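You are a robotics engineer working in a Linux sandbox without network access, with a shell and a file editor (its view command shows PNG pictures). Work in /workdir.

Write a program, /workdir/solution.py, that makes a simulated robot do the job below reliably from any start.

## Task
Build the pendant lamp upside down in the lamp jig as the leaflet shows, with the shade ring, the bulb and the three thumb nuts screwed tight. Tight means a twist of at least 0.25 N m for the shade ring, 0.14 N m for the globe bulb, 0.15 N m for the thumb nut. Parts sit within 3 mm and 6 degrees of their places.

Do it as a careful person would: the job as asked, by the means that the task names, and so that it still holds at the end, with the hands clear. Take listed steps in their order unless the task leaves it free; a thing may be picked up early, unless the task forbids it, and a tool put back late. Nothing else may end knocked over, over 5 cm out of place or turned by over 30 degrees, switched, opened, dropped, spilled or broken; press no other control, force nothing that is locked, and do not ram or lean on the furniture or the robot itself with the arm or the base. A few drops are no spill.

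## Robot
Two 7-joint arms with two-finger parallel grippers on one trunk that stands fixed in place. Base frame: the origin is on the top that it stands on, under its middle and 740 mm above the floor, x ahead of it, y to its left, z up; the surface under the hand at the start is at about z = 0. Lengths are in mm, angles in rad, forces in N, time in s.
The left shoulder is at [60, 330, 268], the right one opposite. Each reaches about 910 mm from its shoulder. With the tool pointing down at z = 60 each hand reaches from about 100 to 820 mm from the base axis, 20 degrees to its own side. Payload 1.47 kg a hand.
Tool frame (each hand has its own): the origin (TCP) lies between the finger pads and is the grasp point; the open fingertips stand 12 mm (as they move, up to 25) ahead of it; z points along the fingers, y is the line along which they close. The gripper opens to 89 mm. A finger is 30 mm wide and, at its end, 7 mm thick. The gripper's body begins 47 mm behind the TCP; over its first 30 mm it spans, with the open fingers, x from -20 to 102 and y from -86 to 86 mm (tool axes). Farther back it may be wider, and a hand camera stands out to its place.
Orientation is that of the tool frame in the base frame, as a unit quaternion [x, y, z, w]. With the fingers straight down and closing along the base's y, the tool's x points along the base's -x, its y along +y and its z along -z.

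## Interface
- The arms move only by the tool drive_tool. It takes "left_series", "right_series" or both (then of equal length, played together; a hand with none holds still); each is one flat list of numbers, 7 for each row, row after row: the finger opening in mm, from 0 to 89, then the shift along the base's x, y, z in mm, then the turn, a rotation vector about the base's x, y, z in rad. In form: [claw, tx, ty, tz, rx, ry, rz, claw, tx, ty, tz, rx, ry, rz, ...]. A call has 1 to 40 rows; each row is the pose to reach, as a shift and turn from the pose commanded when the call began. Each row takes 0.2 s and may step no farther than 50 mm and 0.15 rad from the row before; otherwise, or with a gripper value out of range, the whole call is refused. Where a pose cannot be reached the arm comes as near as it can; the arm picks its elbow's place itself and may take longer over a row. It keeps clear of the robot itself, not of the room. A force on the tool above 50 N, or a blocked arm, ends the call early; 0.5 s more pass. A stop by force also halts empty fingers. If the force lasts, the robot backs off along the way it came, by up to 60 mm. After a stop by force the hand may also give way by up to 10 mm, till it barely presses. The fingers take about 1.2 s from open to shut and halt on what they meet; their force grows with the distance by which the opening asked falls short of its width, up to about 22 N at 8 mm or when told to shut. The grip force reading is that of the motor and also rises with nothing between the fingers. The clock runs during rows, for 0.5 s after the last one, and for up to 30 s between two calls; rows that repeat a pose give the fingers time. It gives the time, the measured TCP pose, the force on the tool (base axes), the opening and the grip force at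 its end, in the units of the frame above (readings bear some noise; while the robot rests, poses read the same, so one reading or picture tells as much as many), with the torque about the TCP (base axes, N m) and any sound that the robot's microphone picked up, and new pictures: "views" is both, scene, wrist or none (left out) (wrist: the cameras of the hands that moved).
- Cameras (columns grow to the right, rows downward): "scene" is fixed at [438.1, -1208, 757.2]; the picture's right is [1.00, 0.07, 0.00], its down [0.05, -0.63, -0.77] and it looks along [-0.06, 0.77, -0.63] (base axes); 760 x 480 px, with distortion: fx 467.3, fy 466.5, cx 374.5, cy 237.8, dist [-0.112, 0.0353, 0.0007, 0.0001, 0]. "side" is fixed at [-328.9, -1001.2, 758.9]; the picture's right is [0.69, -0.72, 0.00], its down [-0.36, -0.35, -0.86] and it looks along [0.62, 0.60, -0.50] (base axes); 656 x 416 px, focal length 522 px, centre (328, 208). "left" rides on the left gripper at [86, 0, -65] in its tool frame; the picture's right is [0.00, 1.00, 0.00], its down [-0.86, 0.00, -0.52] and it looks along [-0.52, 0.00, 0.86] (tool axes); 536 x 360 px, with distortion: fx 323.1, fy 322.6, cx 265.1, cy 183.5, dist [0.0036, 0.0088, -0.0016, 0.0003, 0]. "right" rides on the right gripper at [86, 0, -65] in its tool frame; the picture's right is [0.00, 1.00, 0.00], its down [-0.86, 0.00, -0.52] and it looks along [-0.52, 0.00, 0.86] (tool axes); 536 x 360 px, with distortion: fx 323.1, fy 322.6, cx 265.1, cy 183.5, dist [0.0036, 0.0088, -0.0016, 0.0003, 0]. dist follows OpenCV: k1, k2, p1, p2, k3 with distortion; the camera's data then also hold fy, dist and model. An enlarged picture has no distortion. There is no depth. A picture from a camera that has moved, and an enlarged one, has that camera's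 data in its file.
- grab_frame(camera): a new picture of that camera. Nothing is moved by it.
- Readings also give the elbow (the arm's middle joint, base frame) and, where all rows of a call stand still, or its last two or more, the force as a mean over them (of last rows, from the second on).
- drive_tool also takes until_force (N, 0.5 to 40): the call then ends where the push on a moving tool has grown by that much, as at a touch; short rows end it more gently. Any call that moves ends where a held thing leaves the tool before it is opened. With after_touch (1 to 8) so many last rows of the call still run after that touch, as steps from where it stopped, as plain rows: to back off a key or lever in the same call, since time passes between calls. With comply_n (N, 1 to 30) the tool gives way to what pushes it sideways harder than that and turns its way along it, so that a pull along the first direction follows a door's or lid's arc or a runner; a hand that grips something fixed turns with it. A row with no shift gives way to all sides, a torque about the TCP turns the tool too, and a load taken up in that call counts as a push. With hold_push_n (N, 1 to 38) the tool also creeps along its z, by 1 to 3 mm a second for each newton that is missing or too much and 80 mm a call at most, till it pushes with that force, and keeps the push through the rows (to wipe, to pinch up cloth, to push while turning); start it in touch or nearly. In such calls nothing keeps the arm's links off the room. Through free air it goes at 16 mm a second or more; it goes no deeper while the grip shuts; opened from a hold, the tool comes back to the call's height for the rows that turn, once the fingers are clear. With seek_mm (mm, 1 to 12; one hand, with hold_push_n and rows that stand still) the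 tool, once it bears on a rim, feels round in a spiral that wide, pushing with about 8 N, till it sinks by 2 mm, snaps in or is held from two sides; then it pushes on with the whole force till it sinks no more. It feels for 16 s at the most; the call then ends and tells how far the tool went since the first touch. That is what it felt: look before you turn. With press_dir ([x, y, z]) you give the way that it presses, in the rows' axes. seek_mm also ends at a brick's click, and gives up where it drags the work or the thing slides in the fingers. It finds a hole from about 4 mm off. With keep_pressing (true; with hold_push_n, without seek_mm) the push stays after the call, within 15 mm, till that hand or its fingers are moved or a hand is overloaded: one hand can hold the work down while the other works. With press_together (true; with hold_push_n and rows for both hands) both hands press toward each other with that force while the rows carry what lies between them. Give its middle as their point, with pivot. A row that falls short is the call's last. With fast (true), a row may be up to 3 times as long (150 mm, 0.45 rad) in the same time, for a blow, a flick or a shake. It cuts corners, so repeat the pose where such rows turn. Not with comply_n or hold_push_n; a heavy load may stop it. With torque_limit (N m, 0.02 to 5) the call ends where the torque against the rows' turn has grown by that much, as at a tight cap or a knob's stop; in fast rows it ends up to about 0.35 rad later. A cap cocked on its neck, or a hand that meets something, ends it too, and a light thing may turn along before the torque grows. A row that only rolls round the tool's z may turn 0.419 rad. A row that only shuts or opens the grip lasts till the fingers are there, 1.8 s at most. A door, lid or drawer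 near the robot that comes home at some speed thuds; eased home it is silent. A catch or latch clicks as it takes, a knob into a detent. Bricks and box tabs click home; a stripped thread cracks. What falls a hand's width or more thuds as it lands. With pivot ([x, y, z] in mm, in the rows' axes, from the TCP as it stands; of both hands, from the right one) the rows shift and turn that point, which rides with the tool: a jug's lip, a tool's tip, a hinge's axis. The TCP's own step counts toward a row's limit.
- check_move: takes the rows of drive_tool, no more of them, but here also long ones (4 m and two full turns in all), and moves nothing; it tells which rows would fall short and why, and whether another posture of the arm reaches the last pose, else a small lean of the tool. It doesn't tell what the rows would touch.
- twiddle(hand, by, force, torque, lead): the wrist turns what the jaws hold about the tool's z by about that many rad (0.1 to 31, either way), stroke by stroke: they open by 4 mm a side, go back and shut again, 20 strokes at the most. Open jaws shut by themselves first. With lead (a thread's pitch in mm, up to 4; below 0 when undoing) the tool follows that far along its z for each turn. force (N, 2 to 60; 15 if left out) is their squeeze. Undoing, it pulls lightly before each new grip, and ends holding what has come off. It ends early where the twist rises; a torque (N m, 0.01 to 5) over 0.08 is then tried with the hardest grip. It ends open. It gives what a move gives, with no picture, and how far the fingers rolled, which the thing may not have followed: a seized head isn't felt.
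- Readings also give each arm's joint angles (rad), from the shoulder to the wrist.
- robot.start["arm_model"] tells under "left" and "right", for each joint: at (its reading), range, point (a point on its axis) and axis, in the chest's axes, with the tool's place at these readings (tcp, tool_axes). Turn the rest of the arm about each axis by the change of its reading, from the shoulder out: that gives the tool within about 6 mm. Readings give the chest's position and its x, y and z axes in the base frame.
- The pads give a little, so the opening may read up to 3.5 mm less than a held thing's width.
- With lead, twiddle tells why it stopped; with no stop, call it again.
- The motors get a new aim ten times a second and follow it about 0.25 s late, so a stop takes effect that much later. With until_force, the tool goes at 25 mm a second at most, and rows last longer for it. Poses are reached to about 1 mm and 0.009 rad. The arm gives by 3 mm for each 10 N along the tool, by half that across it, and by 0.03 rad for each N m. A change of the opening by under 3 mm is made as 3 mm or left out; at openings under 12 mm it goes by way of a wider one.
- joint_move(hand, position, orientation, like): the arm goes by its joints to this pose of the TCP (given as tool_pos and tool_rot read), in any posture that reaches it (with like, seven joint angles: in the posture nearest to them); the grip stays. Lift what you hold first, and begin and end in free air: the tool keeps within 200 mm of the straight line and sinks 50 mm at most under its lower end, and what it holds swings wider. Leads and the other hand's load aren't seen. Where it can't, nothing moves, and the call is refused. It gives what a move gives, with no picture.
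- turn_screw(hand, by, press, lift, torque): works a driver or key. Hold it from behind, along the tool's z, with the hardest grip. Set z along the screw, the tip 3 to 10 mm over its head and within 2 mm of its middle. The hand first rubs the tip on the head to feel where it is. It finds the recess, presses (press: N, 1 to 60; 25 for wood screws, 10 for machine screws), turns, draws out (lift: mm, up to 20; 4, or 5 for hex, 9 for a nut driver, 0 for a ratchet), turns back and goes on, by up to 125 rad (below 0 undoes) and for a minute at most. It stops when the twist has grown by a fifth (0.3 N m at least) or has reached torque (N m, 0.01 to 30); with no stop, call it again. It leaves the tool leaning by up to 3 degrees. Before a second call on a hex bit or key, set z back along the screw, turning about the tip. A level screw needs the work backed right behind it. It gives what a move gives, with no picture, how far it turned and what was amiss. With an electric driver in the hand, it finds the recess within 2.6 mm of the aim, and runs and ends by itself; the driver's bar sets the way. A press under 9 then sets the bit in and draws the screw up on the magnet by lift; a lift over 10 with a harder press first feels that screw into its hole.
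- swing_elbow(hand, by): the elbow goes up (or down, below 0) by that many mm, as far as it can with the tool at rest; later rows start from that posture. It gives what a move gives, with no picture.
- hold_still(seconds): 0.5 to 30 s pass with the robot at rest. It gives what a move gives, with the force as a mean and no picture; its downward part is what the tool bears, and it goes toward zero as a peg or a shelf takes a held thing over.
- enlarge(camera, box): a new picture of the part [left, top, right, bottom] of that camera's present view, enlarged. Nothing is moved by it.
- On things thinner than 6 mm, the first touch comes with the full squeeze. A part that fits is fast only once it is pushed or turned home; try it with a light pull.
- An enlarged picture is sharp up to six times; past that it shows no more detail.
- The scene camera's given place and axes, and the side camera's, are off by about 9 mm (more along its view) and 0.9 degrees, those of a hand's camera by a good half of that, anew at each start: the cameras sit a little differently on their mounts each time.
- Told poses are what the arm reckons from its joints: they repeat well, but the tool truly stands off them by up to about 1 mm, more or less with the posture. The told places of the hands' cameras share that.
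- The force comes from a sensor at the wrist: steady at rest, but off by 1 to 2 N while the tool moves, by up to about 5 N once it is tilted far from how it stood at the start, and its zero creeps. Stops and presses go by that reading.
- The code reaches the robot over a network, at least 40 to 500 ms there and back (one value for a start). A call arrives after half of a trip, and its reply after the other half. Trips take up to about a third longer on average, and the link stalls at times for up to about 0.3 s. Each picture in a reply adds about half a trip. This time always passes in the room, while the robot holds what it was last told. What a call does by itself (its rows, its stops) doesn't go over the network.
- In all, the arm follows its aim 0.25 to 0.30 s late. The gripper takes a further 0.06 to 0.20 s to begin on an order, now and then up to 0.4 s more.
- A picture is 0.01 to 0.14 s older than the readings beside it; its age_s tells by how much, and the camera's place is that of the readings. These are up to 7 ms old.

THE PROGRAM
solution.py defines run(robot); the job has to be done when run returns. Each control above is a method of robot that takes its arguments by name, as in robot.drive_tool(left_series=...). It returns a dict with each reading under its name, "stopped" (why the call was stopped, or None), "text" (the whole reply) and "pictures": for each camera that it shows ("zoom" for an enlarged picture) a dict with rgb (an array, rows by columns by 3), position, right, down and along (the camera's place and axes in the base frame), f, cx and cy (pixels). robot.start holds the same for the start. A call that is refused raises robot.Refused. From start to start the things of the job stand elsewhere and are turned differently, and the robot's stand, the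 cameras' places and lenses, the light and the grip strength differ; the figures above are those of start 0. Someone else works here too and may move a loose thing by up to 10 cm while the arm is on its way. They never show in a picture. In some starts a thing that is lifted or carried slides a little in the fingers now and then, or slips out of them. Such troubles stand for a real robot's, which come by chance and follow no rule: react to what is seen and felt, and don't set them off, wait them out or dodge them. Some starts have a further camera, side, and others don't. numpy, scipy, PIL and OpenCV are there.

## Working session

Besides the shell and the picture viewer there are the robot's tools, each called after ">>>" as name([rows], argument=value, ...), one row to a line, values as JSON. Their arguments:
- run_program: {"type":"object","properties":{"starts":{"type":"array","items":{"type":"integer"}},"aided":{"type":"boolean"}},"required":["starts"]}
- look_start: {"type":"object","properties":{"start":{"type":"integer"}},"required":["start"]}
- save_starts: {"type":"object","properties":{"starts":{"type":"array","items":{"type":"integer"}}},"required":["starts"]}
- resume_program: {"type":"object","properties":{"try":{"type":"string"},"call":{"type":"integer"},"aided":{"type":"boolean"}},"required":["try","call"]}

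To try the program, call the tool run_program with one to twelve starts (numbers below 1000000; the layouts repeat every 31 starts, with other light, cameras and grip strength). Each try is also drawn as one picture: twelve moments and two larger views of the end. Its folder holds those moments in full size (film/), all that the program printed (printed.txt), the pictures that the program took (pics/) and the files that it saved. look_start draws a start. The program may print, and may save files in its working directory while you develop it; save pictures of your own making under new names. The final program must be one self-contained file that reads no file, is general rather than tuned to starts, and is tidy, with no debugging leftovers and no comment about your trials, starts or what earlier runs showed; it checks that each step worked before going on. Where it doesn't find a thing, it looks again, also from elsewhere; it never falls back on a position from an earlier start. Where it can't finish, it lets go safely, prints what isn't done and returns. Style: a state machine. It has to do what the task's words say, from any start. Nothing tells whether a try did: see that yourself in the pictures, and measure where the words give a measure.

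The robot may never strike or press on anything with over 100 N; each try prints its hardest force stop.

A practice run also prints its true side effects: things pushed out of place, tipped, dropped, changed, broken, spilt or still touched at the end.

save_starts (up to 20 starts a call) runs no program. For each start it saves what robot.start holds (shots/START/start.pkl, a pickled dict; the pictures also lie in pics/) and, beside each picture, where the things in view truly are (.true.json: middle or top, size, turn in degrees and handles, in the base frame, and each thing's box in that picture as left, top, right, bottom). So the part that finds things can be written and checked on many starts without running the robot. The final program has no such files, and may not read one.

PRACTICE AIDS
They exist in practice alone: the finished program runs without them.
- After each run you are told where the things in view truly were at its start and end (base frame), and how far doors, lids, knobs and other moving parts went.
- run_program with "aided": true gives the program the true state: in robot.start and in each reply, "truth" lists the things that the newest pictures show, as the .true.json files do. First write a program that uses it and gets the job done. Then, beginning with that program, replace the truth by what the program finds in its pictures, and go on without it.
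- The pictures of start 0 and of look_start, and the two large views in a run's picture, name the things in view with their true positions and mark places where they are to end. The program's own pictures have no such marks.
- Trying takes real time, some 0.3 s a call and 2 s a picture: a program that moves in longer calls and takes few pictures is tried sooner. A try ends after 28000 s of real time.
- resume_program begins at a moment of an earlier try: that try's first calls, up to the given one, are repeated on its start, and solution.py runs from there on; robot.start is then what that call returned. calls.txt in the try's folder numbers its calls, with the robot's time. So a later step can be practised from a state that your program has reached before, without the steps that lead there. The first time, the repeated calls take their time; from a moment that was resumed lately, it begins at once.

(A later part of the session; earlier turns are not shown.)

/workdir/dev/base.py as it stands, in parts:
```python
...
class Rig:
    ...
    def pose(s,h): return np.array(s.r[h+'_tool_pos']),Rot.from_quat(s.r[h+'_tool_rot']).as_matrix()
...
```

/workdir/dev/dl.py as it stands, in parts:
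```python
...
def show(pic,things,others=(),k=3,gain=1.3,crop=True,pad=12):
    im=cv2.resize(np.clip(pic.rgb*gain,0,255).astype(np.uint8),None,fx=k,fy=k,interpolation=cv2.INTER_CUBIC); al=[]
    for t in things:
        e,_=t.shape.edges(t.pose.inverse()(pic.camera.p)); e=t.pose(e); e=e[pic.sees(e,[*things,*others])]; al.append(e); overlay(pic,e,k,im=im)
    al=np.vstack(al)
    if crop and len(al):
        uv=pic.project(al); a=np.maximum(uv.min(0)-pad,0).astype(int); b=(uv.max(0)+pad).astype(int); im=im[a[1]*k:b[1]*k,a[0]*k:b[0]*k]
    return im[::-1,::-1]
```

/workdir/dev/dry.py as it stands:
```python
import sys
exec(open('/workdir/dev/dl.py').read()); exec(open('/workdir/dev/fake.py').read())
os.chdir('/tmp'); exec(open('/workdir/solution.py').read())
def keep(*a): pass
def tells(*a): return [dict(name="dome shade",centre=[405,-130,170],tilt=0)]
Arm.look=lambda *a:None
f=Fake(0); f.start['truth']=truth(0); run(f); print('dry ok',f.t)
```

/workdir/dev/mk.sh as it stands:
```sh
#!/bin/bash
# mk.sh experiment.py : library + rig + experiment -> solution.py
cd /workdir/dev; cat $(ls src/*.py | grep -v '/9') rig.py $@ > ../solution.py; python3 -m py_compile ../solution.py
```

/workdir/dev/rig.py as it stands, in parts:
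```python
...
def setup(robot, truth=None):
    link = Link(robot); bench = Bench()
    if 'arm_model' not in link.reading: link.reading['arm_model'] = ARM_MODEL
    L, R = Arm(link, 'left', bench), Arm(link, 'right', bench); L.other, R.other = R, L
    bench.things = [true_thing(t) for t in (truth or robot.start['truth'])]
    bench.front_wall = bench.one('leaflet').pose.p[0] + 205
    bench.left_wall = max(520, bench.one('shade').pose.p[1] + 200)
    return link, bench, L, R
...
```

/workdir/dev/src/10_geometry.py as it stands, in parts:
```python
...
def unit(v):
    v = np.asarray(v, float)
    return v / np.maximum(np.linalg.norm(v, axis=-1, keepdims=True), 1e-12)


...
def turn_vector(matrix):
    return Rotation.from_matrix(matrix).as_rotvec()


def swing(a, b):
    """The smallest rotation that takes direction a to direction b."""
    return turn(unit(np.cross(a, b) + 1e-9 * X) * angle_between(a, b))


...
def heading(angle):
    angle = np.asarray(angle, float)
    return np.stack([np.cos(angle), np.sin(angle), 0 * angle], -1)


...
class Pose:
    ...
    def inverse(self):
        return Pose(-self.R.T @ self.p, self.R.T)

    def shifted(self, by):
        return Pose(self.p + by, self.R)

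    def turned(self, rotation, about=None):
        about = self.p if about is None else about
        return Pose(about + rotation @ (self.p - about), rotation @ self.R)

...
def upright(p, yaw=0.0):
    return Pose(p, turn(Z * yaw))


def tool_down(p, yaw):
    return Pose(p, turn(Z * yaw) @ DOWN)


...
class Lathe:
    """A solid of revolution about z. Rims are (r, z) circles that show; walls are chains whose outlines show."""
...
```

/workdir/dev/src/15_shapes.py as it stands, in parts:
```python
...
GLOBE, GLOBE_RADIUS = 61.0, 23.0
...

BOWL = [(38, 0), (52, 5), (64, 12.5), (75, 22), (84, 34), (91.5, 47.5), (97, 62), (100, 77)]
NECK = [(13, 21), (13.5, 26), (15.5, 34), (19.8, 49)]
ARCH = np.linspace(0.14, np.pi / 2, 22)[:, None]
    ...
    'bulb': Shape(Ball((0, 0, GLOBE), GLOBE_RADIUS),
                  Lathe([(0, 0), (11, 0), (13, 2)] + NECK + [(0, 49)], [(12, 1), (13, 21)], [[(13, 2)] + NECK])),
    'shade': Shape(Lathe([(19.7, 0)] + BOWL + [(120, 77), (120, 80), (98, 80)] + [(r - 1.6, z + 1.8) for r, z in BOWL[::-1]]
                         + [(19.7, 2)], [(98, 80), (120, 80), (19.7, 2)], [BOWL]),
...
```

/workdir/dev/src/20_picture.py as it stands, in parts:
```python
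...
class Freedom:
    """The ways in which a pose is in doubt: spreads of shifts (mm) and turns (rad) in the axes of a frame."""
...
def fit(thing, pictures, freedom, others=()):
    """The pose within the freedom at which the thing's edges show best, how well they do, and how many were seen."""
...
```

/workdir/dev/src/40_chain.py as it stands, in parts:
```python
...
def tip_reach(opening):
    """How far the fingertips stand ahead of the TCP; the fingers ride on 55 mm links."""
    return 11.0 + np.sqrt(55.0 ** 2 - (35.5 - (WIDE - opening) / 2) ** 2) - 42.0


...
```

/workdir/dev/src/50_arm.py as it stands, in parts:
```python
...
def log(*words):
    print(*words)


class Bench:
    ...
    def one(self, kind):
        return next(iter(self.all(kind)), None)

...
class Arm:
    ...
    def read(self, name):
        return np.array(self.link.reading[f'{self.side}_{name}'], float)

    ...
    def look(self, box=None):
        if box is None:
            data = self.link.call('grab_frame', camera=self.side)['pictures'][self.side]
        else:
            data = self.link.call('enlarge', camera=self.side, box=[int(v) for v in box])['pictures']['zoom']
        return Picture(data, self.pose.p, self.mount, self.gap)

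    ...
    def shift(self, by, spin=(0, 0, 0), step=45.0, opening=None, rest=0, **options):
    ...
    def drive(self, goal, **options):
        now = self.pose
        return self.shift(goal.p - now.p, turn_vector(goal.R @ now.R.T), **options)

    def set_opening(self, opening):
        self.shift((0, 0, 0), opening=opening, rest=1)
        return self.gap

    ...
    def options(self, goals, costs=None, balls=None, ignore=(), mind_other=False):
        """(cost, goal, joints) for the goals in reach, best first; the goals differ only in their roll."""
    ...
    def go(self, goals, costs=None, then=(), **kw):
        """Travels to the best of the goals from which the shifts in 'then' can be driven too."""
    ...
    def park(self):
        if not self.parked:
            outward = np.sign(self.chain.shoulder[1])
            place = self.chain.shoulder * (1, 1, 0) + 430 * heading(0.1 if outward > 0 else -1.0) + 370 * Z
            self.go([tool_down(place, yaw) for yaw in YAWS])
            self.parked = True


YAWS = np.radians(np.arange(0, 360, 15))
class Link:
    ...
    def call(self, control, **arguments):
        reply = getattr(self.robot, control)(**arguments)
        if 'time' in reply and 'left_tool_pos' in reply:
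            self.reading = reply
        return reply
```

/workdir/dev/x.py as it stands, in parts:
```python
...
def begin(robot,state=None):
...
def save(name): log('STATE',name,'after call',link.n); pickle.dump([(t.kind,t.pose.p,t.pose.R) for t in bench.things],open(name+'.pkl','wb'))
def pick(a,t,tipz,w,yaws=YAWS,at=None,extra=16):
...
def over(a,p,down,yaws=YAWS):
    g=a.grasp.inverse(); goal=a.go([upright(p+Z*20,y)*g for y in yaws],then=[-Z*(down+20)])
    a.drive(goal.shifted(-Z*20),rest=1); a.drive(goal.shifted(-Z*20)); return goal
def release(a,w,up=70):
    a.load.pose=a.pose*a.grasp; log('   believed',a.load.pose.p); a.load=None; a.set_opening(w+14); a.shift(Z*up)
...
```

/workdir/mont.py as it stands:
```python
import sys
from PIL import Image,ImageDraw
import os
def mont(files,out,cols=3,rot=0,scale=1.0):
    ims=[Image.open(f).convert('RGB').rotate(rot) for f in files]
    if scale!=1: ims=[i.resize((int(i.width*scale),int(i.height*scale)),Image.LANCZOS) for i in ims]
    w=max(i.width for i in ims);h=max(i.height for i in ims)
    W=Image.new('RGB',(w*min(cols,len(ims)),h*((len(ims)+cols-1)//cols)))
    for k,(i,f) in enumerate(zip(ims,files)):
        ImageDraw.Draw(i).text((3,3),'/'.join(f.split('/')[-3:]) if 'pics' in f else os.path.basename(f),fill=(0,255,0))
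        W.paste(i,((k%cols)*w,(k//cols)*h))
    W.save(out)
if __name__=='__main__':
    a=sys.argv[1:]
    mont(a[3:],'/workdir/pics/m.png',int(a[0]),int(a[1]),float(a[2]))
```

View /workdir/pics/m.png

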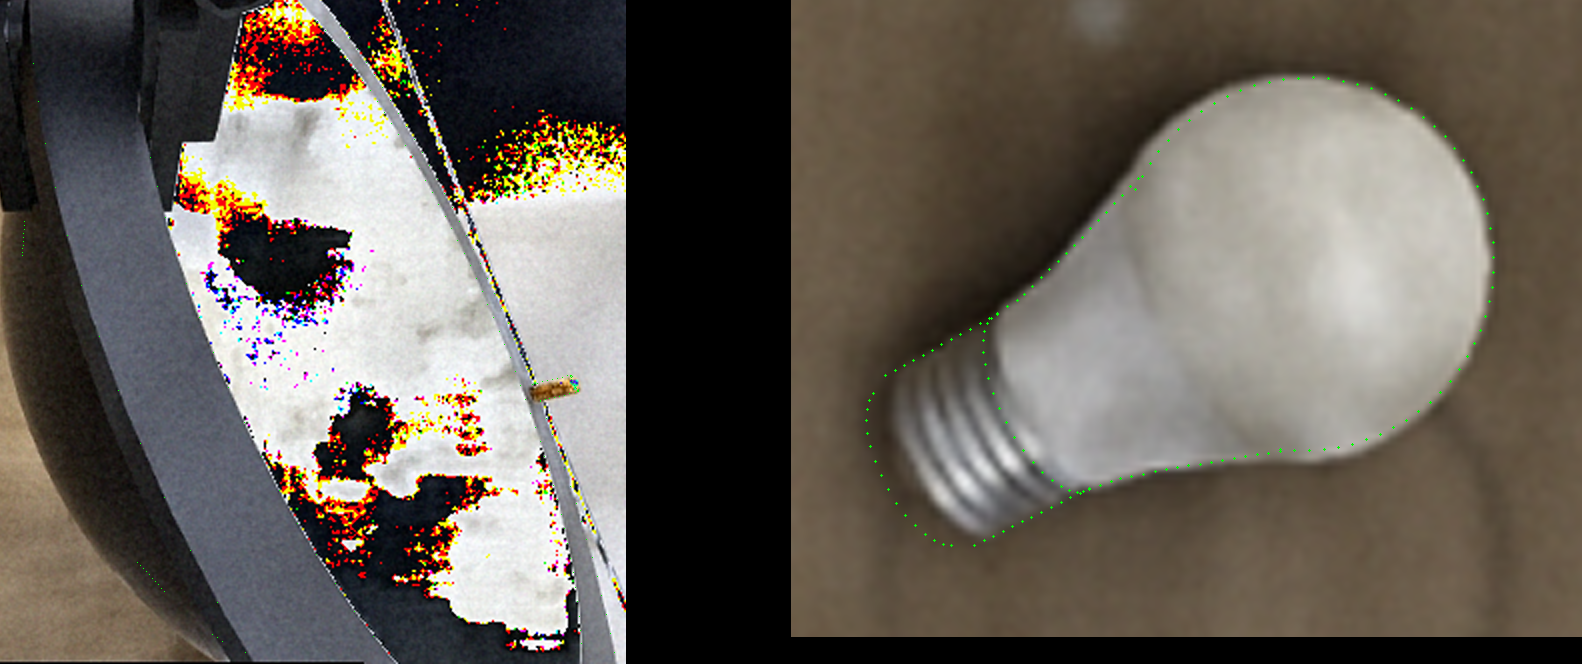

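```bash
cd /workdir/dev
python3 - <<'EOF'
s=open('src/15_shapes.py').read()
s=s.replace("BOWL = [(38, 0), (52, 5), (64, 12.5), (75, 22), (84, 34), (91.5, 47.5), (97, 62), (100, 77)]","BOWL = [(41 + 58.5 * np.sin(a), 80 - 80 * np.cos(a)) for a in np.linspace(0, 1.533, 16)]")
s=s.replace("NECK = [(13, 21), (13.5, 26), (15.5, 34), (19.8, 49)]","NECK = [(12.7, 4.5), (12.7, 21.5), (13.2, 22), (13.8, 27), (15.7, 34), (20, 49)]")
s=s.replace("Lathe([(0, 0), (11, 0), (13, 2)] + NECK + [(0, 49)], [(12, 1), (13, 21)], [[(13, 2)] + NECK])","Lathe([(0, 0), (5, 0), (11.7, 3.5)] + NECK + [(0, 49)], [(12.3, 4), (13.2, 22)], [NECK])")
s=s.replace("(r - 1.6, z + 1.8) for r, z in BOWL[::-1]","(r - 1.5, z + 2 - z / 40) for r, z in BOWL[::-1]")
open('src/15_shapes.py','w').write(s)
s=open('dl.py').read(); s=s.replace("pic.rgb*gain","pic.rgb*float(gain)"); open('dl.py','w').write(s)
EOF
cat > e8.py <<'EOF'
ST='/workdir/runs/016_start0/stack.pkl'
def slant(sh,a,al,deep,flip):
    out=heading(a); z=-out*np.sin(al)-Z*np.cos(al); x=np.cross(Z,out)*flip
    return Pose(sh.pose.p+109*out+78.5*Z+deep*z,np.c_[x,np.cross(z,x),z])
def run(robot):
    begin(robot,ST); sh=bench.one('shade'); sh.pose=upright((530,261,0),np.radians(-40)); R.parked=True
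    b=bench.one('bulb'); ax=b.pose.axis; yw=np.arctan2(ax[1],ax[0]); R.set_opening(62); pick(R,b,9,46,[yw,yw+np.pi],at=b.pose((0,0,GLOBE)))
    R.go([R.pose.shifted(np.array([70,-150,0]))]); R.shift(-Z*50); R.shift(-Z*13,step=3,until_force=3); release(R,46); R.park()
    g=slant(sh,sh.pose.yaw-np.pi/3,np.radians(44),11,1)
    L.set_opening(44); L.go([g.shifted(-60*g.axis)]); L.drive(g,step=15,until_force=4); L.set_opening(0)
    L.load=sh; L.grasp=L.pose.inverse()*sh.pose
    L.shift(Z*120,step=20,rest=3)
    gi=L.grasp.inverse(); best=min((o for y in YAWS for o in L.options([upright(J+Z*150,y)*gi])[:1]),key=lambda o:o[0])[1]
    L.go([best]); yaw=(L.pose*L.grasp).yaw
    for h in(135,123):
        p=L.look(); keep(f'shade{h}',p); sh.pose=p.tool*L.grasp
        sh.pose,q,n=fit(sh,[p],Freedom(Pose(p.tool.p),(2,2,2),(.04,.04,.03))); L.grasp=p.tool.inverse()*sh.pose; log('FIT',sh.pose((0,0,47)),sh.pose.axis,q,n); tells('shade')
        goal=upright(J+Z*h,yaw)*L.grasp.inverse(); L.drive(goal,step=10,rest=2); L.drive(goal,rest=1)
    z0=L.pose.p[2]; L.shift(-Z*33,step=3,until_force=2.5); tells('shade','socket')
    if z0-L.pose.p[2]<15: return
    L.set_opening(44); sh.pose=upright(J+Z*95,yaw); L.load=None; L.shift(-60*L.pose.axis,step=20); tells('shade','socket'); save('shade_on')
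    L.set_opening(66); pick(L,bench.one('washer'),0.8,56,extra=10)
    over(L,J+Z*123,26); L.shift(-Z*29,step=3,until_force=3); release(L,52,110)
    pick(L,bench.one('ring'),3,56); over(L,J+Z*123,26); L.shift(-Z*25,step=2,until_force=4); tells('washer','ring','shade')
    for k in range(3):
        r=link.call('twiddle',hand='left',by=30,force=20,torque=0.38,lead=3)
        if r['stopped'] or 'twist' in r['text']: break
    L.load.pose=upright(J+Z*101); L.load=None; L.shift(Z*110); keep('ring_on',L.look()); tells('ring','shade','washer'); save('ring_on')
    ax=b.pose.axis; yw=np.arctan2(ax[1],ax[0]); R.set_opening(42); pick(R,b,3,26,[yw],at=b.pose((0,0,9))); keep('bulb_held',R.look())
    b.pose=R.pose*R.grasp; H=np.array([330,0,340]); zr=np.array([0,-np.sin(.96),-np.cos(.96)])
    gv=tool_down((0,0,0),np.pi/2); gv=gv.turned(swing((gv*R.grasp).axis,-zr)); gv=gv.shifted(H-(gv*R.grasp)((0,0,GLOBE)))
    R.go([gv]); b.pose=R.pose*R.grasp; c=b.pose((0,0,GLOBE)); zr=-b.pose.axis; xr=unit(np.cross(zr,X)); xr*=-np.sign(xr[2])
    rv=Pose(c-zr*(tip_reach(46)-12),np.c_[xr,np.cross(zr,xr),zr]); L.set_opening(66); L.go([rv.shifted(-zr*90)]); keep('bulb_meet',L.look()); tells('bulb'); log('believed',b.middle)
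    L.drive(rv,step=15,until_force=3); L.set_opening(37); R.set_opening(50); L.load=b; R.load=None; L.grasp=L.pose.inverse()*b.pose
    R.shift(-50*R.pose.axis); R.park(); over(L,J+Z*140,50); keep('bulb_over',L.look()); tells('bulb'); save('bulb_over')
    L.shift(-Z*50,step=3,until_force=3); tells('bulb')
    for k in range(3):
        r=link.call('twiddle',hand='left',by=30,force=15,torque=0.21,lead=3); tells('bulb')
        if r['stopped'] or 'twist' in r['text']: break
    b.pose=L.pose*L.grasp; L.load=None; L.shift(Z*100); keep('bulb_on',L.look()); L.park(); save('bulb_on')
EOF
cat >> dry.py <<'EOF'
EOF
python3 - <<'EOF'
s=open('/workdir/dev/dry.py').read()
s=s.replace("Arm.look=lambda *a:None","class _P: pass\ndef _look(a,*k):\n    p=_P(); p.tool=a.pose; return p\nArm.look=_look\nfit=lambda t,*a,**k:(t.pose,1,1)")
open('/workdir/dev/dry.py','w').write(s)
EOF
./mk.sh x.py e8.py; python3 dry.py 2>&1 | tail -5
```

```text
dry ok 140.8196452906654
```

>>> resume_program(try="016_start0", call=99, aided=true)

```text
start 0: the program ran to its end; ended at 388 s after 98 calls; force stops 1, the hardest at 50 N; side effects: none; picture: runs/021_start0/film.png
truly, at the start (base frame, mm): lamp socket middle [387.0, -407.0, 51.0], turned -43.0 degrees; neck sleeve middle [492.0, -92.0, 16.0], turned -145.0 degrees; brass collar middle [132.0, -182.0, 6.0], turned -63.0 degrees; dome shade middle [530.0, 261.0, 47.0], turned -130.0 degrees; heat washer middle [384.0, -11.0, 17.0], turned -72.0 degrees; wire guard middle [572.0, -631.0, 34.0], turned 39.0 degrees; shade ring middle [241.0, 95.0, 7.0], turned -123.0 degrees; globe bulb middle [311.0, -187.0, 20.0], turned 36.0 degrees; thumb nut middle [345.0, -131.0, 8.0], turned 23.0 degrees; thumb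 nut middle [319.0, -385.0, 8.0], turned 21.0 degrees; thumb nut middle [483.0, -176.0, 8.0], turned 51.0 degrees; socket block middle [485.0, -310.0, 19.0], turned -90.0 degrees; washer rest middle [384.0, -11.0, 8.0], turned -72.0 degrees; lamp leaflet middle [663.0, -188.0, 133.0], turned -87.0 degrees
truly, at the end (base frame, mm): lamp socket middle [406.0, -129.0, 66.0], turned -90.0 degrees; neck sleeve middle [406.0, -129.0, 67.0], turned -148.0 degrees; brass collar middle [406.0, -129.0, 89.0], turned -32.0 degrees; dome shade middle [363.0, 11.0, 57.0], turned -38.0 degrees; wire guard middle [572.0, -631.0, 34.0], turned 39.0 degrees; shade ring middle [220.0, 71.0, 7.0], turned -126.0 degrees; globe bulb middle [406.0, -129.0, 137.0], turned -63.0 degrees; thumb nut middle [301.0, -570.0, 8.0], turned 23.0 degrees; thumb nut middle [319.0, -385.0, 8.0], turned 21.0 degrees; thumb nut middle [231.0, -530.0, 8.0], turned 53.0 degrees
```

```bash
cd /workdir; R=$(ls -d runs/*|tail -1); grep -v '^\[' $R/log.txt | sed 's/the force on the tool changed.*//' | grep -E 'TRUE|FIT|twid|STATE|stopped|reach|believed' | cut -c1-260;  grep -A14 'bulb' $R/log.txt | grep -B3 -A7 'believed' | tail -9 | cut -c1-110; tail -1 $R/calls.txt | cut -c1-100; python3 mont.py 3 180 1 $R/ring_on.png $R/bulb_*.png
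```

```text
  #10 162.0 drive r p[397.2,-464.1,36.3] F[0.2,-0.9,-0.1] M[0.13,0.03,0.0] g45.9/22.3 {'until_force': 3} stopped in row 4 (right hand): 
   believed [ 445.17 -429.59   17.27]
  #18 177.9 drive l p[512.6,161.8,156.7] F[-0.6,1.5,1.4] M[0.31,-0.14,-0.13] g8.1/21.9  stopped in row 5 (left hand): the held thing left the tool; the commanded pose is now the measured one
FIT [ 405.65 -113.7   199.89] [ 0.03 -0.13  0.99] 0.19866155087947845 185
   TRUE dome shade [335.0, -28.0, 131.0] yaw -141.0 tilt 43
FIT [ 406.25 -133.12  178.82] [ 0.05 -0.05  1.  ] 0.15032300353050232 180
   TRUE dome shade [343.0, -31.0, 117.0] yaw -142.0 tilt 34
  #26 184.2 drive l p[299.4,-134.2,186.6] F[-0.7,0.5,0.0] M[-0.05,-0.09,-0.02] g0.0/12.5  stopped in row 4 (left hand): the held thing left the tool; the commanded pose is now the measured one
   TRUE lamp socket [405.0, -131.0, 66.0] yaw -91.0 tilt 0
   TRUE dome shade [318.0, 30.0, 55.0] yaw -77.0 tilt 10
   TRUE lamp socket [405.0, -131.0, 66.0] yaw -91.0 tilt 0
   TRUE dome shade [318.0, 30.0, 55.0] yaw -77.0 tilt 10
STATE shade_on after call 32
  #40 202.1 drive l p[330.0,89.6,78.5] F[-0.8,0.1,0.3] M[-0.09,-0.11,0.0] g40.7/0.1  stopped in row 3 (left hand): the held thing left the tool; the commanded pose is now the measured one
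   believed [ 405.37 -130.31   93.49]
  #53 220.8 drive l p[241.7,95.7,29.1] F[-1.9,3.1,2.1] M[-0.13,-0.13,-0.02] g68.5/0.2  stopped in row 1 (left hand): the force on the tool passed its limit at 50 N (the readings are from after the stop); the commanded pose is now the measured one
   TRUE dome shade [363.0, 11.0, 57.0] yaw -38.0 tilt 13
   TRUE shade ring [220.0, 71.0, 7.0] yaw -126.0 tilt 0
  #62 246.8 twidd l p[405.6,-130.6,127.0] F[-0.9,0.3,0.2] M[-0.05,-0.13,0.03] g55.9/0.0 {'by': 30, 'force': 20, 'torque': 0.38, 'lead': 3} fingers rolled: 0.646 / strokes: 2 / stopped: the twist at the wrist rose to the torque asked for
   TRUE dome shade [363.0, 11.0, 57.0] yaw -38.0 tilt 13
   TRUE shade ring [220.0, 71.0, 7.0] yaw -126.0 tilt 0
STATE ring_on after call 65
   TRUE globe bulb [332.0, -15.0, 323.0] yaw -89.0 tilt 55
believed [330.04 -13.59 330.09]
   TRUE globe bulb [411.0, -126.0, 178.0] yaw -150.0 tilt 0
STATE bulb_over after call 89
  #90 290.1 drive l p[405.8,-128.2,189.2] F[-0.9,0.0,0.7] M[-0.06,-0.07,0.03] g45.9/21.5 {'until_force': 3} stopped in row 10 (left hand): 
   TRUE globe bulb [411.0, -126.0, 156.0] yaw -150.0 tilt 0
  #92 358.2 twidd l p[405.3,-129.2,180.4] F[-0.9,-0.1,-0.2] M[0.02,-0.12,0.03] g68.1/0.1 {'by': 30, 'force': 15, 'torque': 0.21, 'lead': 3} fingers rolled: 20.42 / strokes: 7
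   TRUE globe bulb [405.0, -129.0, 139.0] yaw 119.0 tilt 0
  #94 384.5 twidd l p[405.5,-129.3,179.6] F[-1.1,-0.2,0.0] M[0.04,-0.16,0.03] g68.1/0.0 {'by': 30, 'force': 15, 'torque': 0.21, 'lead': 3} fingers rolled: 2.304 / strokes: 3 / stopped: the twist at the wrist rose to the torque asked for
   TRUE globe bulb [406.0, -129.0, 137.0] yaw -63.0 tilt 0
STATE bulb_on after call 98
   TRUE globe bulb [332.0, -15.0, 323.0] yaw -89.0 tilt 55
believed [330.04 -13.59 330.09]
  #80 275.7 drive l p[329.8,8.9,344.2] F[-0.7,0.5,0.3] M[0.0,-0.06,0.13] g65.9/0.0 {'until_force': 3} 
  #81 277.8 drive l p[330.6,9.6,345.4] F[1.8,0.5,0.8] M[-0.03,-0.2,0.12] g45.9/21.7  
  #82 279.4 drive r p[330.9,-45.4,318.2] F[0.0,0.5,-0.2] M[-0.09,0.03,0.01] g50.0/0.0  
  #83 280.5 drive r p[331.2,-65.9,363.2] F[-0.1,0.0,-0.1] M[-0.02,0.02,0.02] g50.0/0.0  
  #84 283.1 joint r p[291.8,-692.6,370.3] F[0.8,0.2,-0.1] M[-0.03,0.11,0.0] g50.0/0.0  
  #85 285.4 joint l p[406.3,-129.5,231.4] F[-0.5,0.7,-0.1] M[-0.1,-0.06,0.03] g45.9/21.5  
  #86 286.4 drive l p[406.2,-127.9,211.3] F[-0.7,0.7,0.3] M[-0.1,-0.09,0.03] g45.9/21.6  
197 387.8 s joint_move
```

View /workdir/pics/m.png

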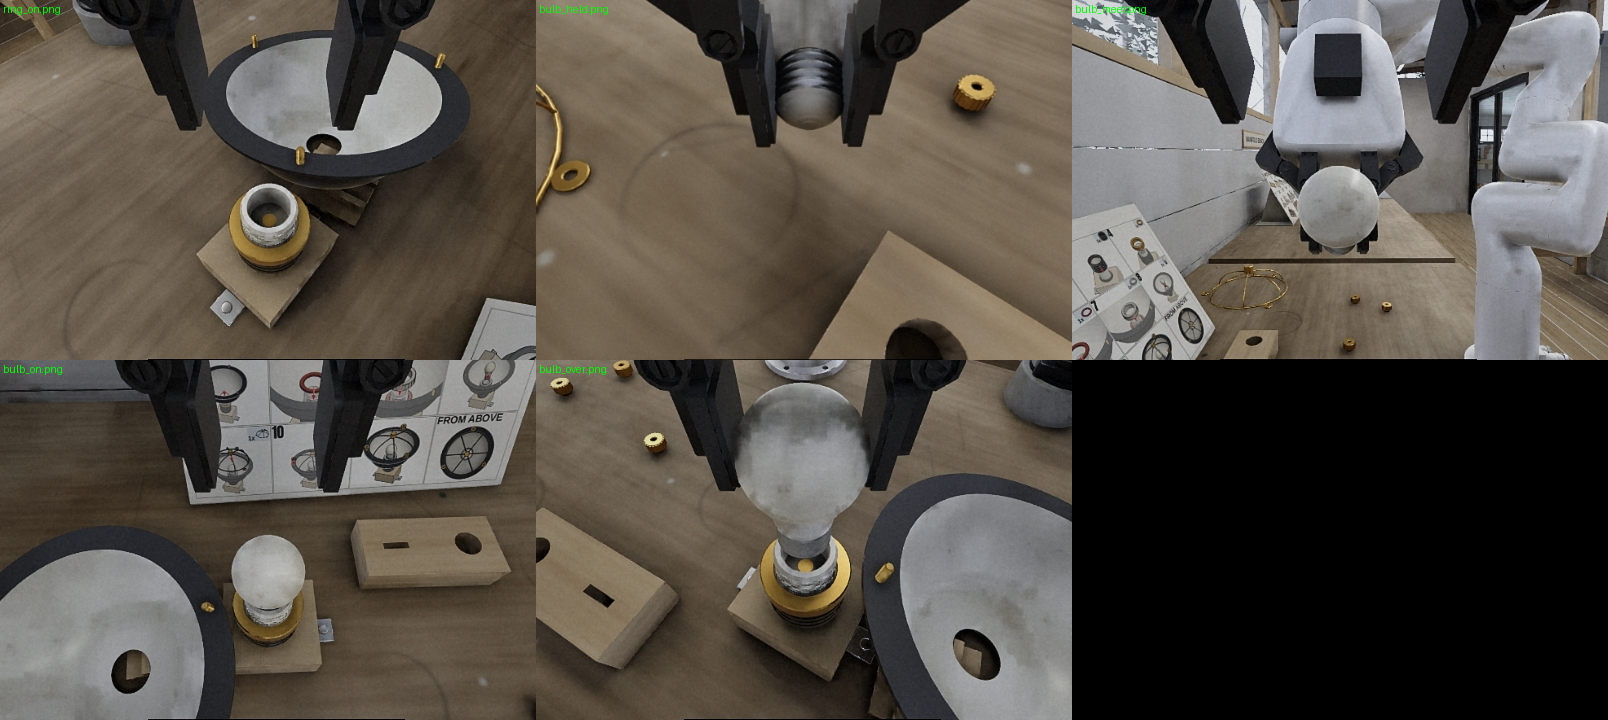

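```bash
cd /workdir
sed -n 2,22p runs/021_start0/log.txt | sed 's/the force on the tool changed.*//' | cut -c1-150; echo; grep -B9 'RESULT 45 9 0' runs/020_start0/log.txt | cut -c1-120; grep -E '#2[2-7] ' runs/019_start0/log.txt | cut -c1-150
```

```text
PICK bulb
  #2 149.4 joint l p[487.1,374.3,370.0] F[-0.3,0.5,0.1] M[-0.05,-0.04,0.02] g88.4/0.0  
  #3 152.0 joint r p[326.4,-313.4,120.9] F[0.2,-0.3,-0.3] M[0.03,0.03,0.0] g62.2/0.1  
  #4 153.0 drive r p[326.6,-314.9,41.5] F[-0.3,-0.3,-0.1] M[0.05,-0.03,0.0] g62.2/0.1  
  #5 154.0 drive r p[327.1,-313.5,31.0] F[-0.2,-0.7,-0.1] M[0.1,-0.02,0.0] g62.2/0.1  
  #6 156.0 drive r p[327.2,-313.5,31.2] F[-0.3,-0.7,0.1] M[0.12,-0.04,0.0] g45.9/21.8  
  #7 157.7 drive r p[326.8,-313.7,91.8] F[-0.4,-0.3,-0.4] M[0.04,-0.05,-0.01] g45.9/21.6  
  #8 159.4 joint r p[397.0,-464.3,91.2] F[-0.6,0.1,-0.2] M[-0.01,-0.07,-0.01] g45.9/21.5  
  #9 160.5 drive r p[396.7,-463.9,41.9] F[-0.1,-0.6,-0.5] M[0.09,0.0,0.0] g45.9/21.6  
  #10 162.0 drive r p[397.2,-464.1,36.3] F[0.2,-0.9,-0.1] M[0.13,0.03,0.0] g45.9/22.3 {'until_force': 3} stopped in row 4 (right hand): 
   believed [ 445.17 -429.59   17.27]
  #11 163.4 drive r p[396.8,-464.0,36.1] F[0.0,-0.7,-0.1] M[0.09,0.01,0.0] g59.6/0.0  
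  #12 164.5 drive r p[396.1,-463.5,106.2] F[-0.3,-0.6,-0.1] M[0.09,-0.04,0.0] g59.6/0.1  
  #13 167.0 joint r p[292.3,-691.9,370.1] F[0.0,-0.5,-0.3] M[0.07,0.01,-0.01] g59.6/0.0  
  #14 168.9 drive l p[487.5,372.7,370.2] F[-0.6,0.7,0.3] M[-0.11,-0.1,0.02] g43.7/0.0  
  #15 171.3 joint l p[505.2,120.1,113.3] F[-0.9,0.4,0.2] M[-0.05,-0.1,-0.11] g43.7/0.0  
  #16 174.3 drive l p[512.2,161.0,71.1] F[-0.9,1.0,0.3] M[-0.12,-0.1,-0.12] g43.7/0.0 {'until_force': 4} 
  #17 176.1 drive l p[512.7,161.2,70.6] F[-0.7,1.1,0.4] M[-0.46,-0.03,-0.12] g16.6/22.4  
  #18 177.9 drive l p[512.6,161.8,156.7] F[-0.6,1.5,1.4] M[0.31,-0.14,-0.13] g8.1/21.9  stopped in row 5 (left hand): the held thing left the tool; th
  #19 179.7 joint l p[304.1,-129.6,220.9] F[1.5,1.8,-0.4] M[-0.21,-0.42,0.06] g6.3/21.1  
FIT [ 405.65 -113.7   199.89] [ 0.03 -0.13  0.99] 0.19866155087947845 185

  #76 260.4 drive l p[511.3,156.0,67.2] F[-0.7,0.7,-2.6] M[-0.37,-0.02,-0.11] g16.6/21.6 {'until_force': 3} stopped in r
  #77 261.8 drive l p[511.3,155.9,67.2] F[-0.7,0.8,0.0] M[-0.07,-0.07,-0.11] g43.3/0.1  
  #78 264.2 drive l p[504.4,119.1,99.7] F[-0.8,0.4,0.3] M[-0.06,-0.06,-0.1] g43.7/0.0  
  #80 265.1 drive l p[507.3,127.5,106.8] F[-1.1,0.7,0.3] M[-0.08,-0.12,-0.15] g43.3/0.1  
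  #81 266.6 drive l p[513.6,162.9,72.5] F[-0.8,0.3,0.2] M[-0.05,-0.07,-0.08] g43.3/0.1  
  #82 267.4 drive l p[513.6,162.9,72.3] F[-1.2,0.2,-0.2] M[0.0,-0.12,-0.12] g43.3/0.0  
  #83 269.8 drive l p[513.1,163.4,71.4] F[-0.8,0.4,0.0] M[-0.34,-0.03,-0.09] g17.0/22.5  
  #84 271.8 drive l p[513.2,163.0,108.0] F[-0.4,0.9,-2.9] M[-0.42,0.02,-0.06] g17.0/21.8  
  #86 276.9 drive l p[512.1,162.4,108.2] F[-0.3,0.3,-3.0] M[-0.34,0.03,-0.04] g17.0/21.7  
RESULT 45 9 0 M [-0.34 -0.03 -0.09] gap 17.0 lift [-0.  2.  4.] 3 0.0 shake [0. 3. 4.] 3 0.0 gap 17.0 False False
  #22 182.9 drive l p[488.0,372.9,369.2] F[-0.7,0.9,0.1] M[-0.12,-0.12,0.02] g44.0/0.0  
  #23 185.3 joint l p[504.0,114.9,117.6] F[-0.6,0.3,0.2] M[-0.04,-0.07,-0.08] g44.0/0.1  
  #24 188.3 drive l p[511.9,157.5,75.2] F[-0.7,0.5,0.2] M[-0.07,-0.08,-0.09] g44.0/0.0 {'until_force': 4} 
  #25 189.9 drive l p[511.8,156.6,75.6] F[0.0,0.0,1.3] M[-0.17,-0.07,-0.17] g16.3/21.6  
  #27 191.6 drive l p[512.0,156.7,176.7] F[-0.8,0.9,0.1] M[-0.1,-0.09,-0.1] g0.0/18.3  stopped in row 6 (left hand): the held thing left the tool; the
```

```bash
cd /workdir/dev; cat > e9.py <<'EOF'
def slant(sh,a,al,deep,flip):
    out=heading(a); z=-out*np.sin(al)-Z*np.cos(al); x=np.cross(Z,out)*flip
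    return Pose(sh.pose.p+109*out+78.5*Z+deep*z,np.c_[x,np.cross(z,x),z])
def run(robot):
    link,bench,L,R=setup(robot); sh=bench.one('shade'); L.set_opening(44); R.park()
    def see():
        p=link.call('grab_frame',camera='left')['truth']; return [t for t in p if t['name']=='dome shade'][0]
    t=[t for t in robot.start['truth'] if t['name']=='dome shade'][0]; home=np.array(t['centre'])*(1,1,0); pick=None
    for al,deep,step in [(44,11,20),(44,11,8),(48,9,20),(48,9,8),(41,14,20),(52,8,20),(44,11,20),(48,12,20)]:
        sh.pose=upright(np.array(t['centre'])*(1,1,0),np.radians(t['yaw']+90))
        gs=[slant(sh,sh.pose.yaw+np.radians(60+120*k),np.radians(al),deep,f) for k in range(3) for f in(1,-1)]
        g=min([(o[0],g) for g in gs for o in L.options([g.shifted(-60*g.axis)])[:1]],key=lambda o:o[0])[1]
        pre=g.shifted(-50*g.axis)
        if np.linalg.norm(turn_vector(pre.R@L.pose.R.T))>0.5: L.go([pre])
        else: L.drive(pre)
        L.drive(g,step=15); L.drive(g); L.set_opening(0); p0=L.pose; c0=np.array(t['centre']); g0=L.gap
        lost=L.shift(Z*80,step=step,rest=2); g1=L.gap
        lost2=lost or L.shift((0,-60,0),rest=2) or L.shift((0,60,0),rest=2); t2=see(); d2=np.array(t2['centre'])-c0-(L.pose.p-p0.p)
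        log('RESULT',al,deep,step,'gaps',g0,g1,L.gap,L.read('gripper_force'),'d',d2.round(),t2['tilt'],bool(lost),bool(lost2))
        L.shift(-Z*(L.pose.p[2]-p0.p[2]-(0 if lost2 else -4)),step=8,until_force=6)
        L.set_opening(44); L.shift(-50*L.pose.axis,step=15,rest=5); t=see()
        if t['tilt']>2: return
EOF
./mk.sh e9.py
```

```text
(no output)
```

>>> run_program(starts=[0,2,3,7], aided=true)

```text
start 0: the program ran to its end; ended at 157 s after 98 calls; force stops 0; side effects: none; picture: runs/022_start0/film.png
truly, at the start (base frame, mm): lamp socket middle [387.0, -407.0, 51.0], turned -43.0 degrees; neck sleeve middle [492.0, -92.0, 16.0], turned -145.0 degrees; brass collar middle [132.0, -182.0, 6.0], turned -63.0 degrees; dome shade middle [530.0, 261.0, 47.0], turned -130.0 degrees; heat washer middle [384.0, -11.0, 17.0], turned -72.0 degrees; wire guard middle [572.0, -631.0, 34.0], turned 39.0 degrees; shade ring middle [241.0, 95.0, 7.0], turned -123.0 degrees; globe bulb middle [311.0, -187.0, 20.0], turned 36.0 degrees; thumb nut middle [345.0, -131.0, 8.0], turned 23.0 degrees; thumb nut middle [319.0, -385.0, 8.0], turned 21.0 degrees; thumb nut middle [483.0, -176.0, 8.0], turned 51.0 degrees; socket block middle [485.0, -310.0, 19.0], turned -90.0 degrees; washer rest middle [384.0, -11.0, 8.0], turned -72.0 degrees; lamp leaflet middle [663.0, -188.0, 133.0], turned -87.0 degrees
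truly, at the end (base frame, mm): lamp socket middle [387.0, -407.0, 51.0], turned -43.0 degrees; neck sleeve middle [492.0, -92.0, 16.0], turned -145.0 degrees; brass collar middle [132.0, -182.0, 6.0], turned -63.0 degrees; dome shade middle [537.0, 310.0, 47.0], turned -128.0 degrees; heat washer middle [384.0, -11.0, 17.0], turned -72.0 degrees; wire guard middle [572.0, -631.0, 34.0], turned 39.0 degrees; shade ring middle [241.0, 95.0, 7.0], turned -123.0 degrees; globe bulb middle [311.0, -187.0, 20.0], turned 36.0 degrees; thumb nut middle [345.0, -131.0, 8.0], turned 23.0 degrees; thumb nut middle [319.0, -385.0, 8.0], turned 21.0 degrees; thumb nut middle [483.0, -176.0, 8.0], turned 51.0 degrees; washer rest middle [384.0, -11.0, 8.0], turned -72.0 degrees; lamp leaflet middle [663.0, -188.0, 133.0], turned -87.0 degrees

start 2: the program ran to its end; ended at 159 s after 96 calls; force stops 0; side effects: none; picture: runs/022_start2/film.png
truly, at the start (base frame, mm): lamp socket middle [512.0, -194.0, 51.0], turned -126.0 degrees; neck sleeve middle [314.0, -227.0, 16.0], turned -125.0 degrees; brass collar middle [163.0, 20.0, 6.0], turned 68.0 degrees; dome shade middle [540.0, 258.0, 47.0], turned -170.0 degrees; heat washer middle [386.0, -6.0, 17.0], turned -76.0 degrees; wire guard middle [512.0, -582.0, 34.0], turned 10.0 degrees; shade ring middle [515.0, -29.0, 7.0], turned 130.0 degrees; globe bulb middle [387.0, -403.0, 20.0], turned -112.0 degrees; thumb nut middle [253.0, 97.0, 8.0], turned -40.0 degrees; thumb nut middle [246.0, -411.0, 8.0], turned -171.0 degrees; thumb nut middle [259.0, -66.0, 8.0], turned -53.0 degrees; socket block middle [485.0, -310.0, 19.0], turned -90.0 degrees; lamp leaflet middle [674.0, -150.0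, 133.0], turned -90.0 degrees; washer rest middle [386.0, -6.0, 8.0], turned -76.0 degrees
truly, at the end (base frame, mm): lamp socket middle [512.0, -194.0, 51.0], turned -126.0 degrees; neck sleeve middle [314.0, -227.0, 16.0], turned -125.0 degrees; brass collar middle [163.0, 20.0, 6.0], turned 68.0 degrees; dome shade middle [459.0, 195.0, 47.0], turned -173.0 degrees; heat washer middle [386.0, -6.0, 17.0], turned -76.0 degrees; wire guard middle [512.0, -582.0, 34.0], turned 10.0 degrees; shade ring middle [515.0, -29.0, 7.0], turned 130.0 degrees; globe bulb middle [387.0, -403.0, 20.0], turned -112.0 degrees; thumb nut middle [253.0, 97.0, 8.0], turned -40.0 degrees; thumb nut middle [246.0, -411.0, 8.0], turned -171.0 degrees; thumb nut middle [259.0, -66.0, 8.0], turned -53.0 degrees; washer rest middle [386.0, -6.0, 8.0], turned -76.0 degrees; lamp leaflet middle [674.0, -150.0, 133.0], turned -90.0 degrees

start 3: the program ran to its end; ended at 172 s after 98 calls; force stops 0; side effects: none; picture: runs/022_start3/film.png
truly, at the start (base frame, mm): lamp socket middle [346.0, -406.0, 51.0], turned -2.0 degrees; neck sleeve middle [465.0, 3.0, 16.0], turned 21.0 degrees; brass collar middle [223.0, -62.0, 6.0], turned -178.0 degrees; dome shade middle [557.0, 316.0, 47.0], turned 140.0 degrees; heat washer middle [329.0, 38.0, 17.0], turned -87.0 degrees; wire guard middle [561.0, -603.0, 34.0], turned -94.0 degrees; shade ring middle [478.0, -99.0, 7.0], turned -64.0 degrees; globe bulb middle [354.0, -219.0, 20.0], turned -21.0 degrees; thumb nut middle [468.0, -179.0, 8.0], turned 81.0 degrees; thumb nut middle [375.0, -334.0, 8.0], turned -17.0 degrees; thumb nut middle [276.0, -122.0, 8.0], turned 36.0 degrees; socket block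 middle [485.0, -310.0, 19.0], turned -90.0 degrees; washer rest middle [329.0, 38.0, 8.0], turned -87.0 degrees; lamp leaflet middle [674.0, -150.0, 133.0], turned -90.0 degrees
truly, at the end (base frame, mm): lamp socket middle [346.0, -406.0, 51.0], turned -2.0 degrees; neck sleeve middle [465.0, 3.0, 16.0], turned 21.0 degrees; brass collar middle [223.0, -62.0, 6.0], turned -178.0 degrees; dome shade middle [548.0, 346.0, 47.0], turned 143.0 degrees; heat washer middle [329.0, 38.0, 17.0], turned -87.0 degrees; wire guard middle [561.0, -603.0, 34.0], turned -94.0 degrees; shade ring middle [478.0, -99.0, 7.0], turned -64.0 degrees; globe bulb middle [354.0, -219.0, 20.0], turned -21.0 degrees; thumb nut middle [468.0, -179.0, 8.0], turned 81.0 degrees; thumb nut middle [375.0, -334.0, 8.0], turned -17.0 degrees; thumb nut middle [276.0, -122.0, 8.0], turned 36.0 degrees; washer rest middle [329.0, 38.0, 8.0], turned -87.0 degrees; lamp leaflet middle [676.0, -149.0, 133.0], turned -91.0 degrees

start 7: the program crashed; ended at 112 s after 62 calls; force stops 0; side effects: none; picture: runs/022_start7/film.png
truly, at the start (base frame, mm): lamp socket middle [353.0, -376.0, 51.0], turned 1.0 degrees; neck sleeve middle [211.0, 26.0, 16.0], turned -131.0 degrees; brass collar middle [200.0, -150.0, 6.0], turned -50.0 degrees; dome shade middle [502.0, 248.0, 47.0], turned -93.0 degrees; heat washer middle [359.0, 15.0, 17.0], turned -70.0 degrees; wire guard middle [506.0, -532.0, 34.0], turned 96.0 degrees; shade ring middle [477.0, -119.0, 7.0], turned -71.0 degrees; globe bulb middle [334.0, -200.0, 20.0], turned 0.0 degrees; thumb nut middle [121.0, -181.0, 8.0], turned 180.0 degrees; thumb nut middle [536.0, -24.0, 8.0], turned 7.0 degrees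; thumb nut middle [390.0, -267.0, 8.0], turned 70.0 degrees; washer rest middle [359.0, 15.0, 8.0], turned -70.0 degrees; socket block middle [485.0, -310.0, 19.0], turned -90.0 degrees; lamp leaflet middle [679.0, -145.0, 133.0], turned -89.0 degrees
truly, at the end (base frame, mm): lamp socket middle [353.0, -376.0, 51.0], turned 1.0 degrees; neck sleeve middle [211.0, 26.0, 16.0], turned -131.0 degrees; brass collar middle [200.0, -150.0, 6.0], turned -50.0 degrees; dome shade middle [494.0, 262.0, 47.0], turned -90.0 degrees; heat washer middle [359.0, 15.0, 17.0], turned -70.0 degrees; wire guard middle [506.0, -532.0, 34.0], turned 96.0 degrees; shade ring middle [477.0, -119.0, 7.0], turned -71.0 degrees; globe bulb middle [334.0, -200.0, 20.0], turned 0.0 degrees; thumb nut middle [121.0, -181.0, 8.0], turned 180.0 degrees; thumb nut middle [536.0, -24.0, 8.0], turned 7.0 degrees; thumb nut middle [390.0, -267.0, 8.0], turned 70.0 degrees; washer rest middle [359.0, 15.0, 8.0], turned -70.0 degrees; lamp leaflet middle [679.0, -145.0, 133.0], turned -89.0 degrees
Traceback (most recent call last):
  File "solution.py", line 862, in run
    g=min([(o[0],g) for g in gs for o in L.options([g.shifted(-60*g.axis)])[:1]],key=lambda o:o[0])[1]
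      ~~~^^^^^^^^^^^^^^^^^^^^^^^^^^^^^^^^^^^^^^^^^^^^^^^^^^^^^^^^^^^^^^^^^^^^^^^^^^^^^^^^^^^^^^^^^^
ValueError: min() iterable argument is empty
```

```bash
cd /workdir; for R in runs/022*; do echo $R; grep RESULT $R/log.txt; done
```

```text
runs/022_start0
RESULT 44 11 20 gaps 16.6 16.3 16.3 21.9 d [-0.  2.  6.] 4 False False
RESULT 44 11 8 gaps 16.3 16.3 16.3 21.9 d [-1.  2.  7.] 4 False False
RESULT 48 9 20 gaps 16.6 16.6 16.6 22.0 d [1. 5. 6.] 5 False False
RESULT 48 9 8 gaps 16.6 16.6 16.6 21.8 d [0. 5. 8.] 5 False False
RESULT 41 14 20 gaps 15.9 15.9 15.9 22.2 d [-1.  1.  6.] 4 False False
RESULT 52 8 20 gaps 16.3 16.3 16.3 22.1 d [3. 7. 9.] 7 False False
RESULT 44 11 20 gaps 16.6 16.6 16.6 21.6 d [-1.  2.  4.] 3 False False
RESULT 48 12 20 gaps 17.0 17.0 17.0 22.2 d [0. 4. 8.] 6 False False
runs/022_start2
RESULT 44 11 20 gaps 16.6 16.6 16.6 28.0 d [1. 1. 5.] 5 False False
RESULT 44 11 8 gaps 16.9 16.9 16.9 28.2 d [1. 0. 6.] 4 False False
RESULT 48 9 20 gaps 16.9 16.9 16.9 28.2 d [2. 1. 9.] 5 False False
RESULT 48 9 8 gaps 16.9 16.9 16.9 27.4 d [3. 1. 8.] 6 False False
RESULT 41 14 20 gaps 16.6 16.6 16.6 28.2 d [1. 0. 5.] 4 False False
RESULT 52 8 20 gaps 16.9 16.9 16.9 28.2 d [ 3.  2. 13.] 8 False False
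RESULT 44 11 20 gaps 16.6 0.0 0.0 16.9 d [-11.  -1. -79.] 1 True True
RESULT 48 12 20 gaps 0.0 0.0 0.0 22.3 d [-15. -16. -79.] 0 False False
runs/022_start3
RESULT 44 11 20 gaps 16.6 16.6 16.6 27.3 d [0. 2. 6.] 4 False False
RESULT 44 11 8 gaps 17.0 16.6 16.6 27.9 d [0. 1. 4.] 3 False False
RESULT 48 9 20 gaps 16.6 16.6 16.6 28.3 d [-1.  2.  7.] 5 False False
RESULT 48 9 8 gaps 16.6 16.6 16.6 28.0 d [-1.  3.  8.] 5 False False
RESULT 41 14 20 gaps 15.9 15.9 15.9 28.2 d [ 1. -0.  4.] 3 False False
RESULT 52 8 20 gaps 16.6 16.6 16.6 27.7 d [-1.  4. 14.] 8 False False
RESULT 44 11 20 gaps 16.6 16.6 16.6 27.7 d [-1.  1.  7.] 4 False False
RESULT 48 12 20 gaps 16.6 16.6 16.6 28.2 d [-1.  3. 12.] 7 False False
runs/022_start7
RESULT 44 11 20 gaps 16.8 16.8 16.8 23.8 d [-1.  1.  6.] 4 False False
RESULT 44 11 8 gaps 16.8 16.8 16.8 23.8 d [-2.  1.  5.] 4 False False
RESULT 48 9 20 gaps 16.8 16.8 16.8 23.8 d [-2.  3.  8.] 5 False False
RESULT 48 9 8 gaps 16.8 16.8 16.8 23.9 d [-2.  1. 10.] 6 False False
RESULT 41 14 20 gaps 16.5 16.5 16.5 23.6 d [-0.  1.  5.] 4 False False
```

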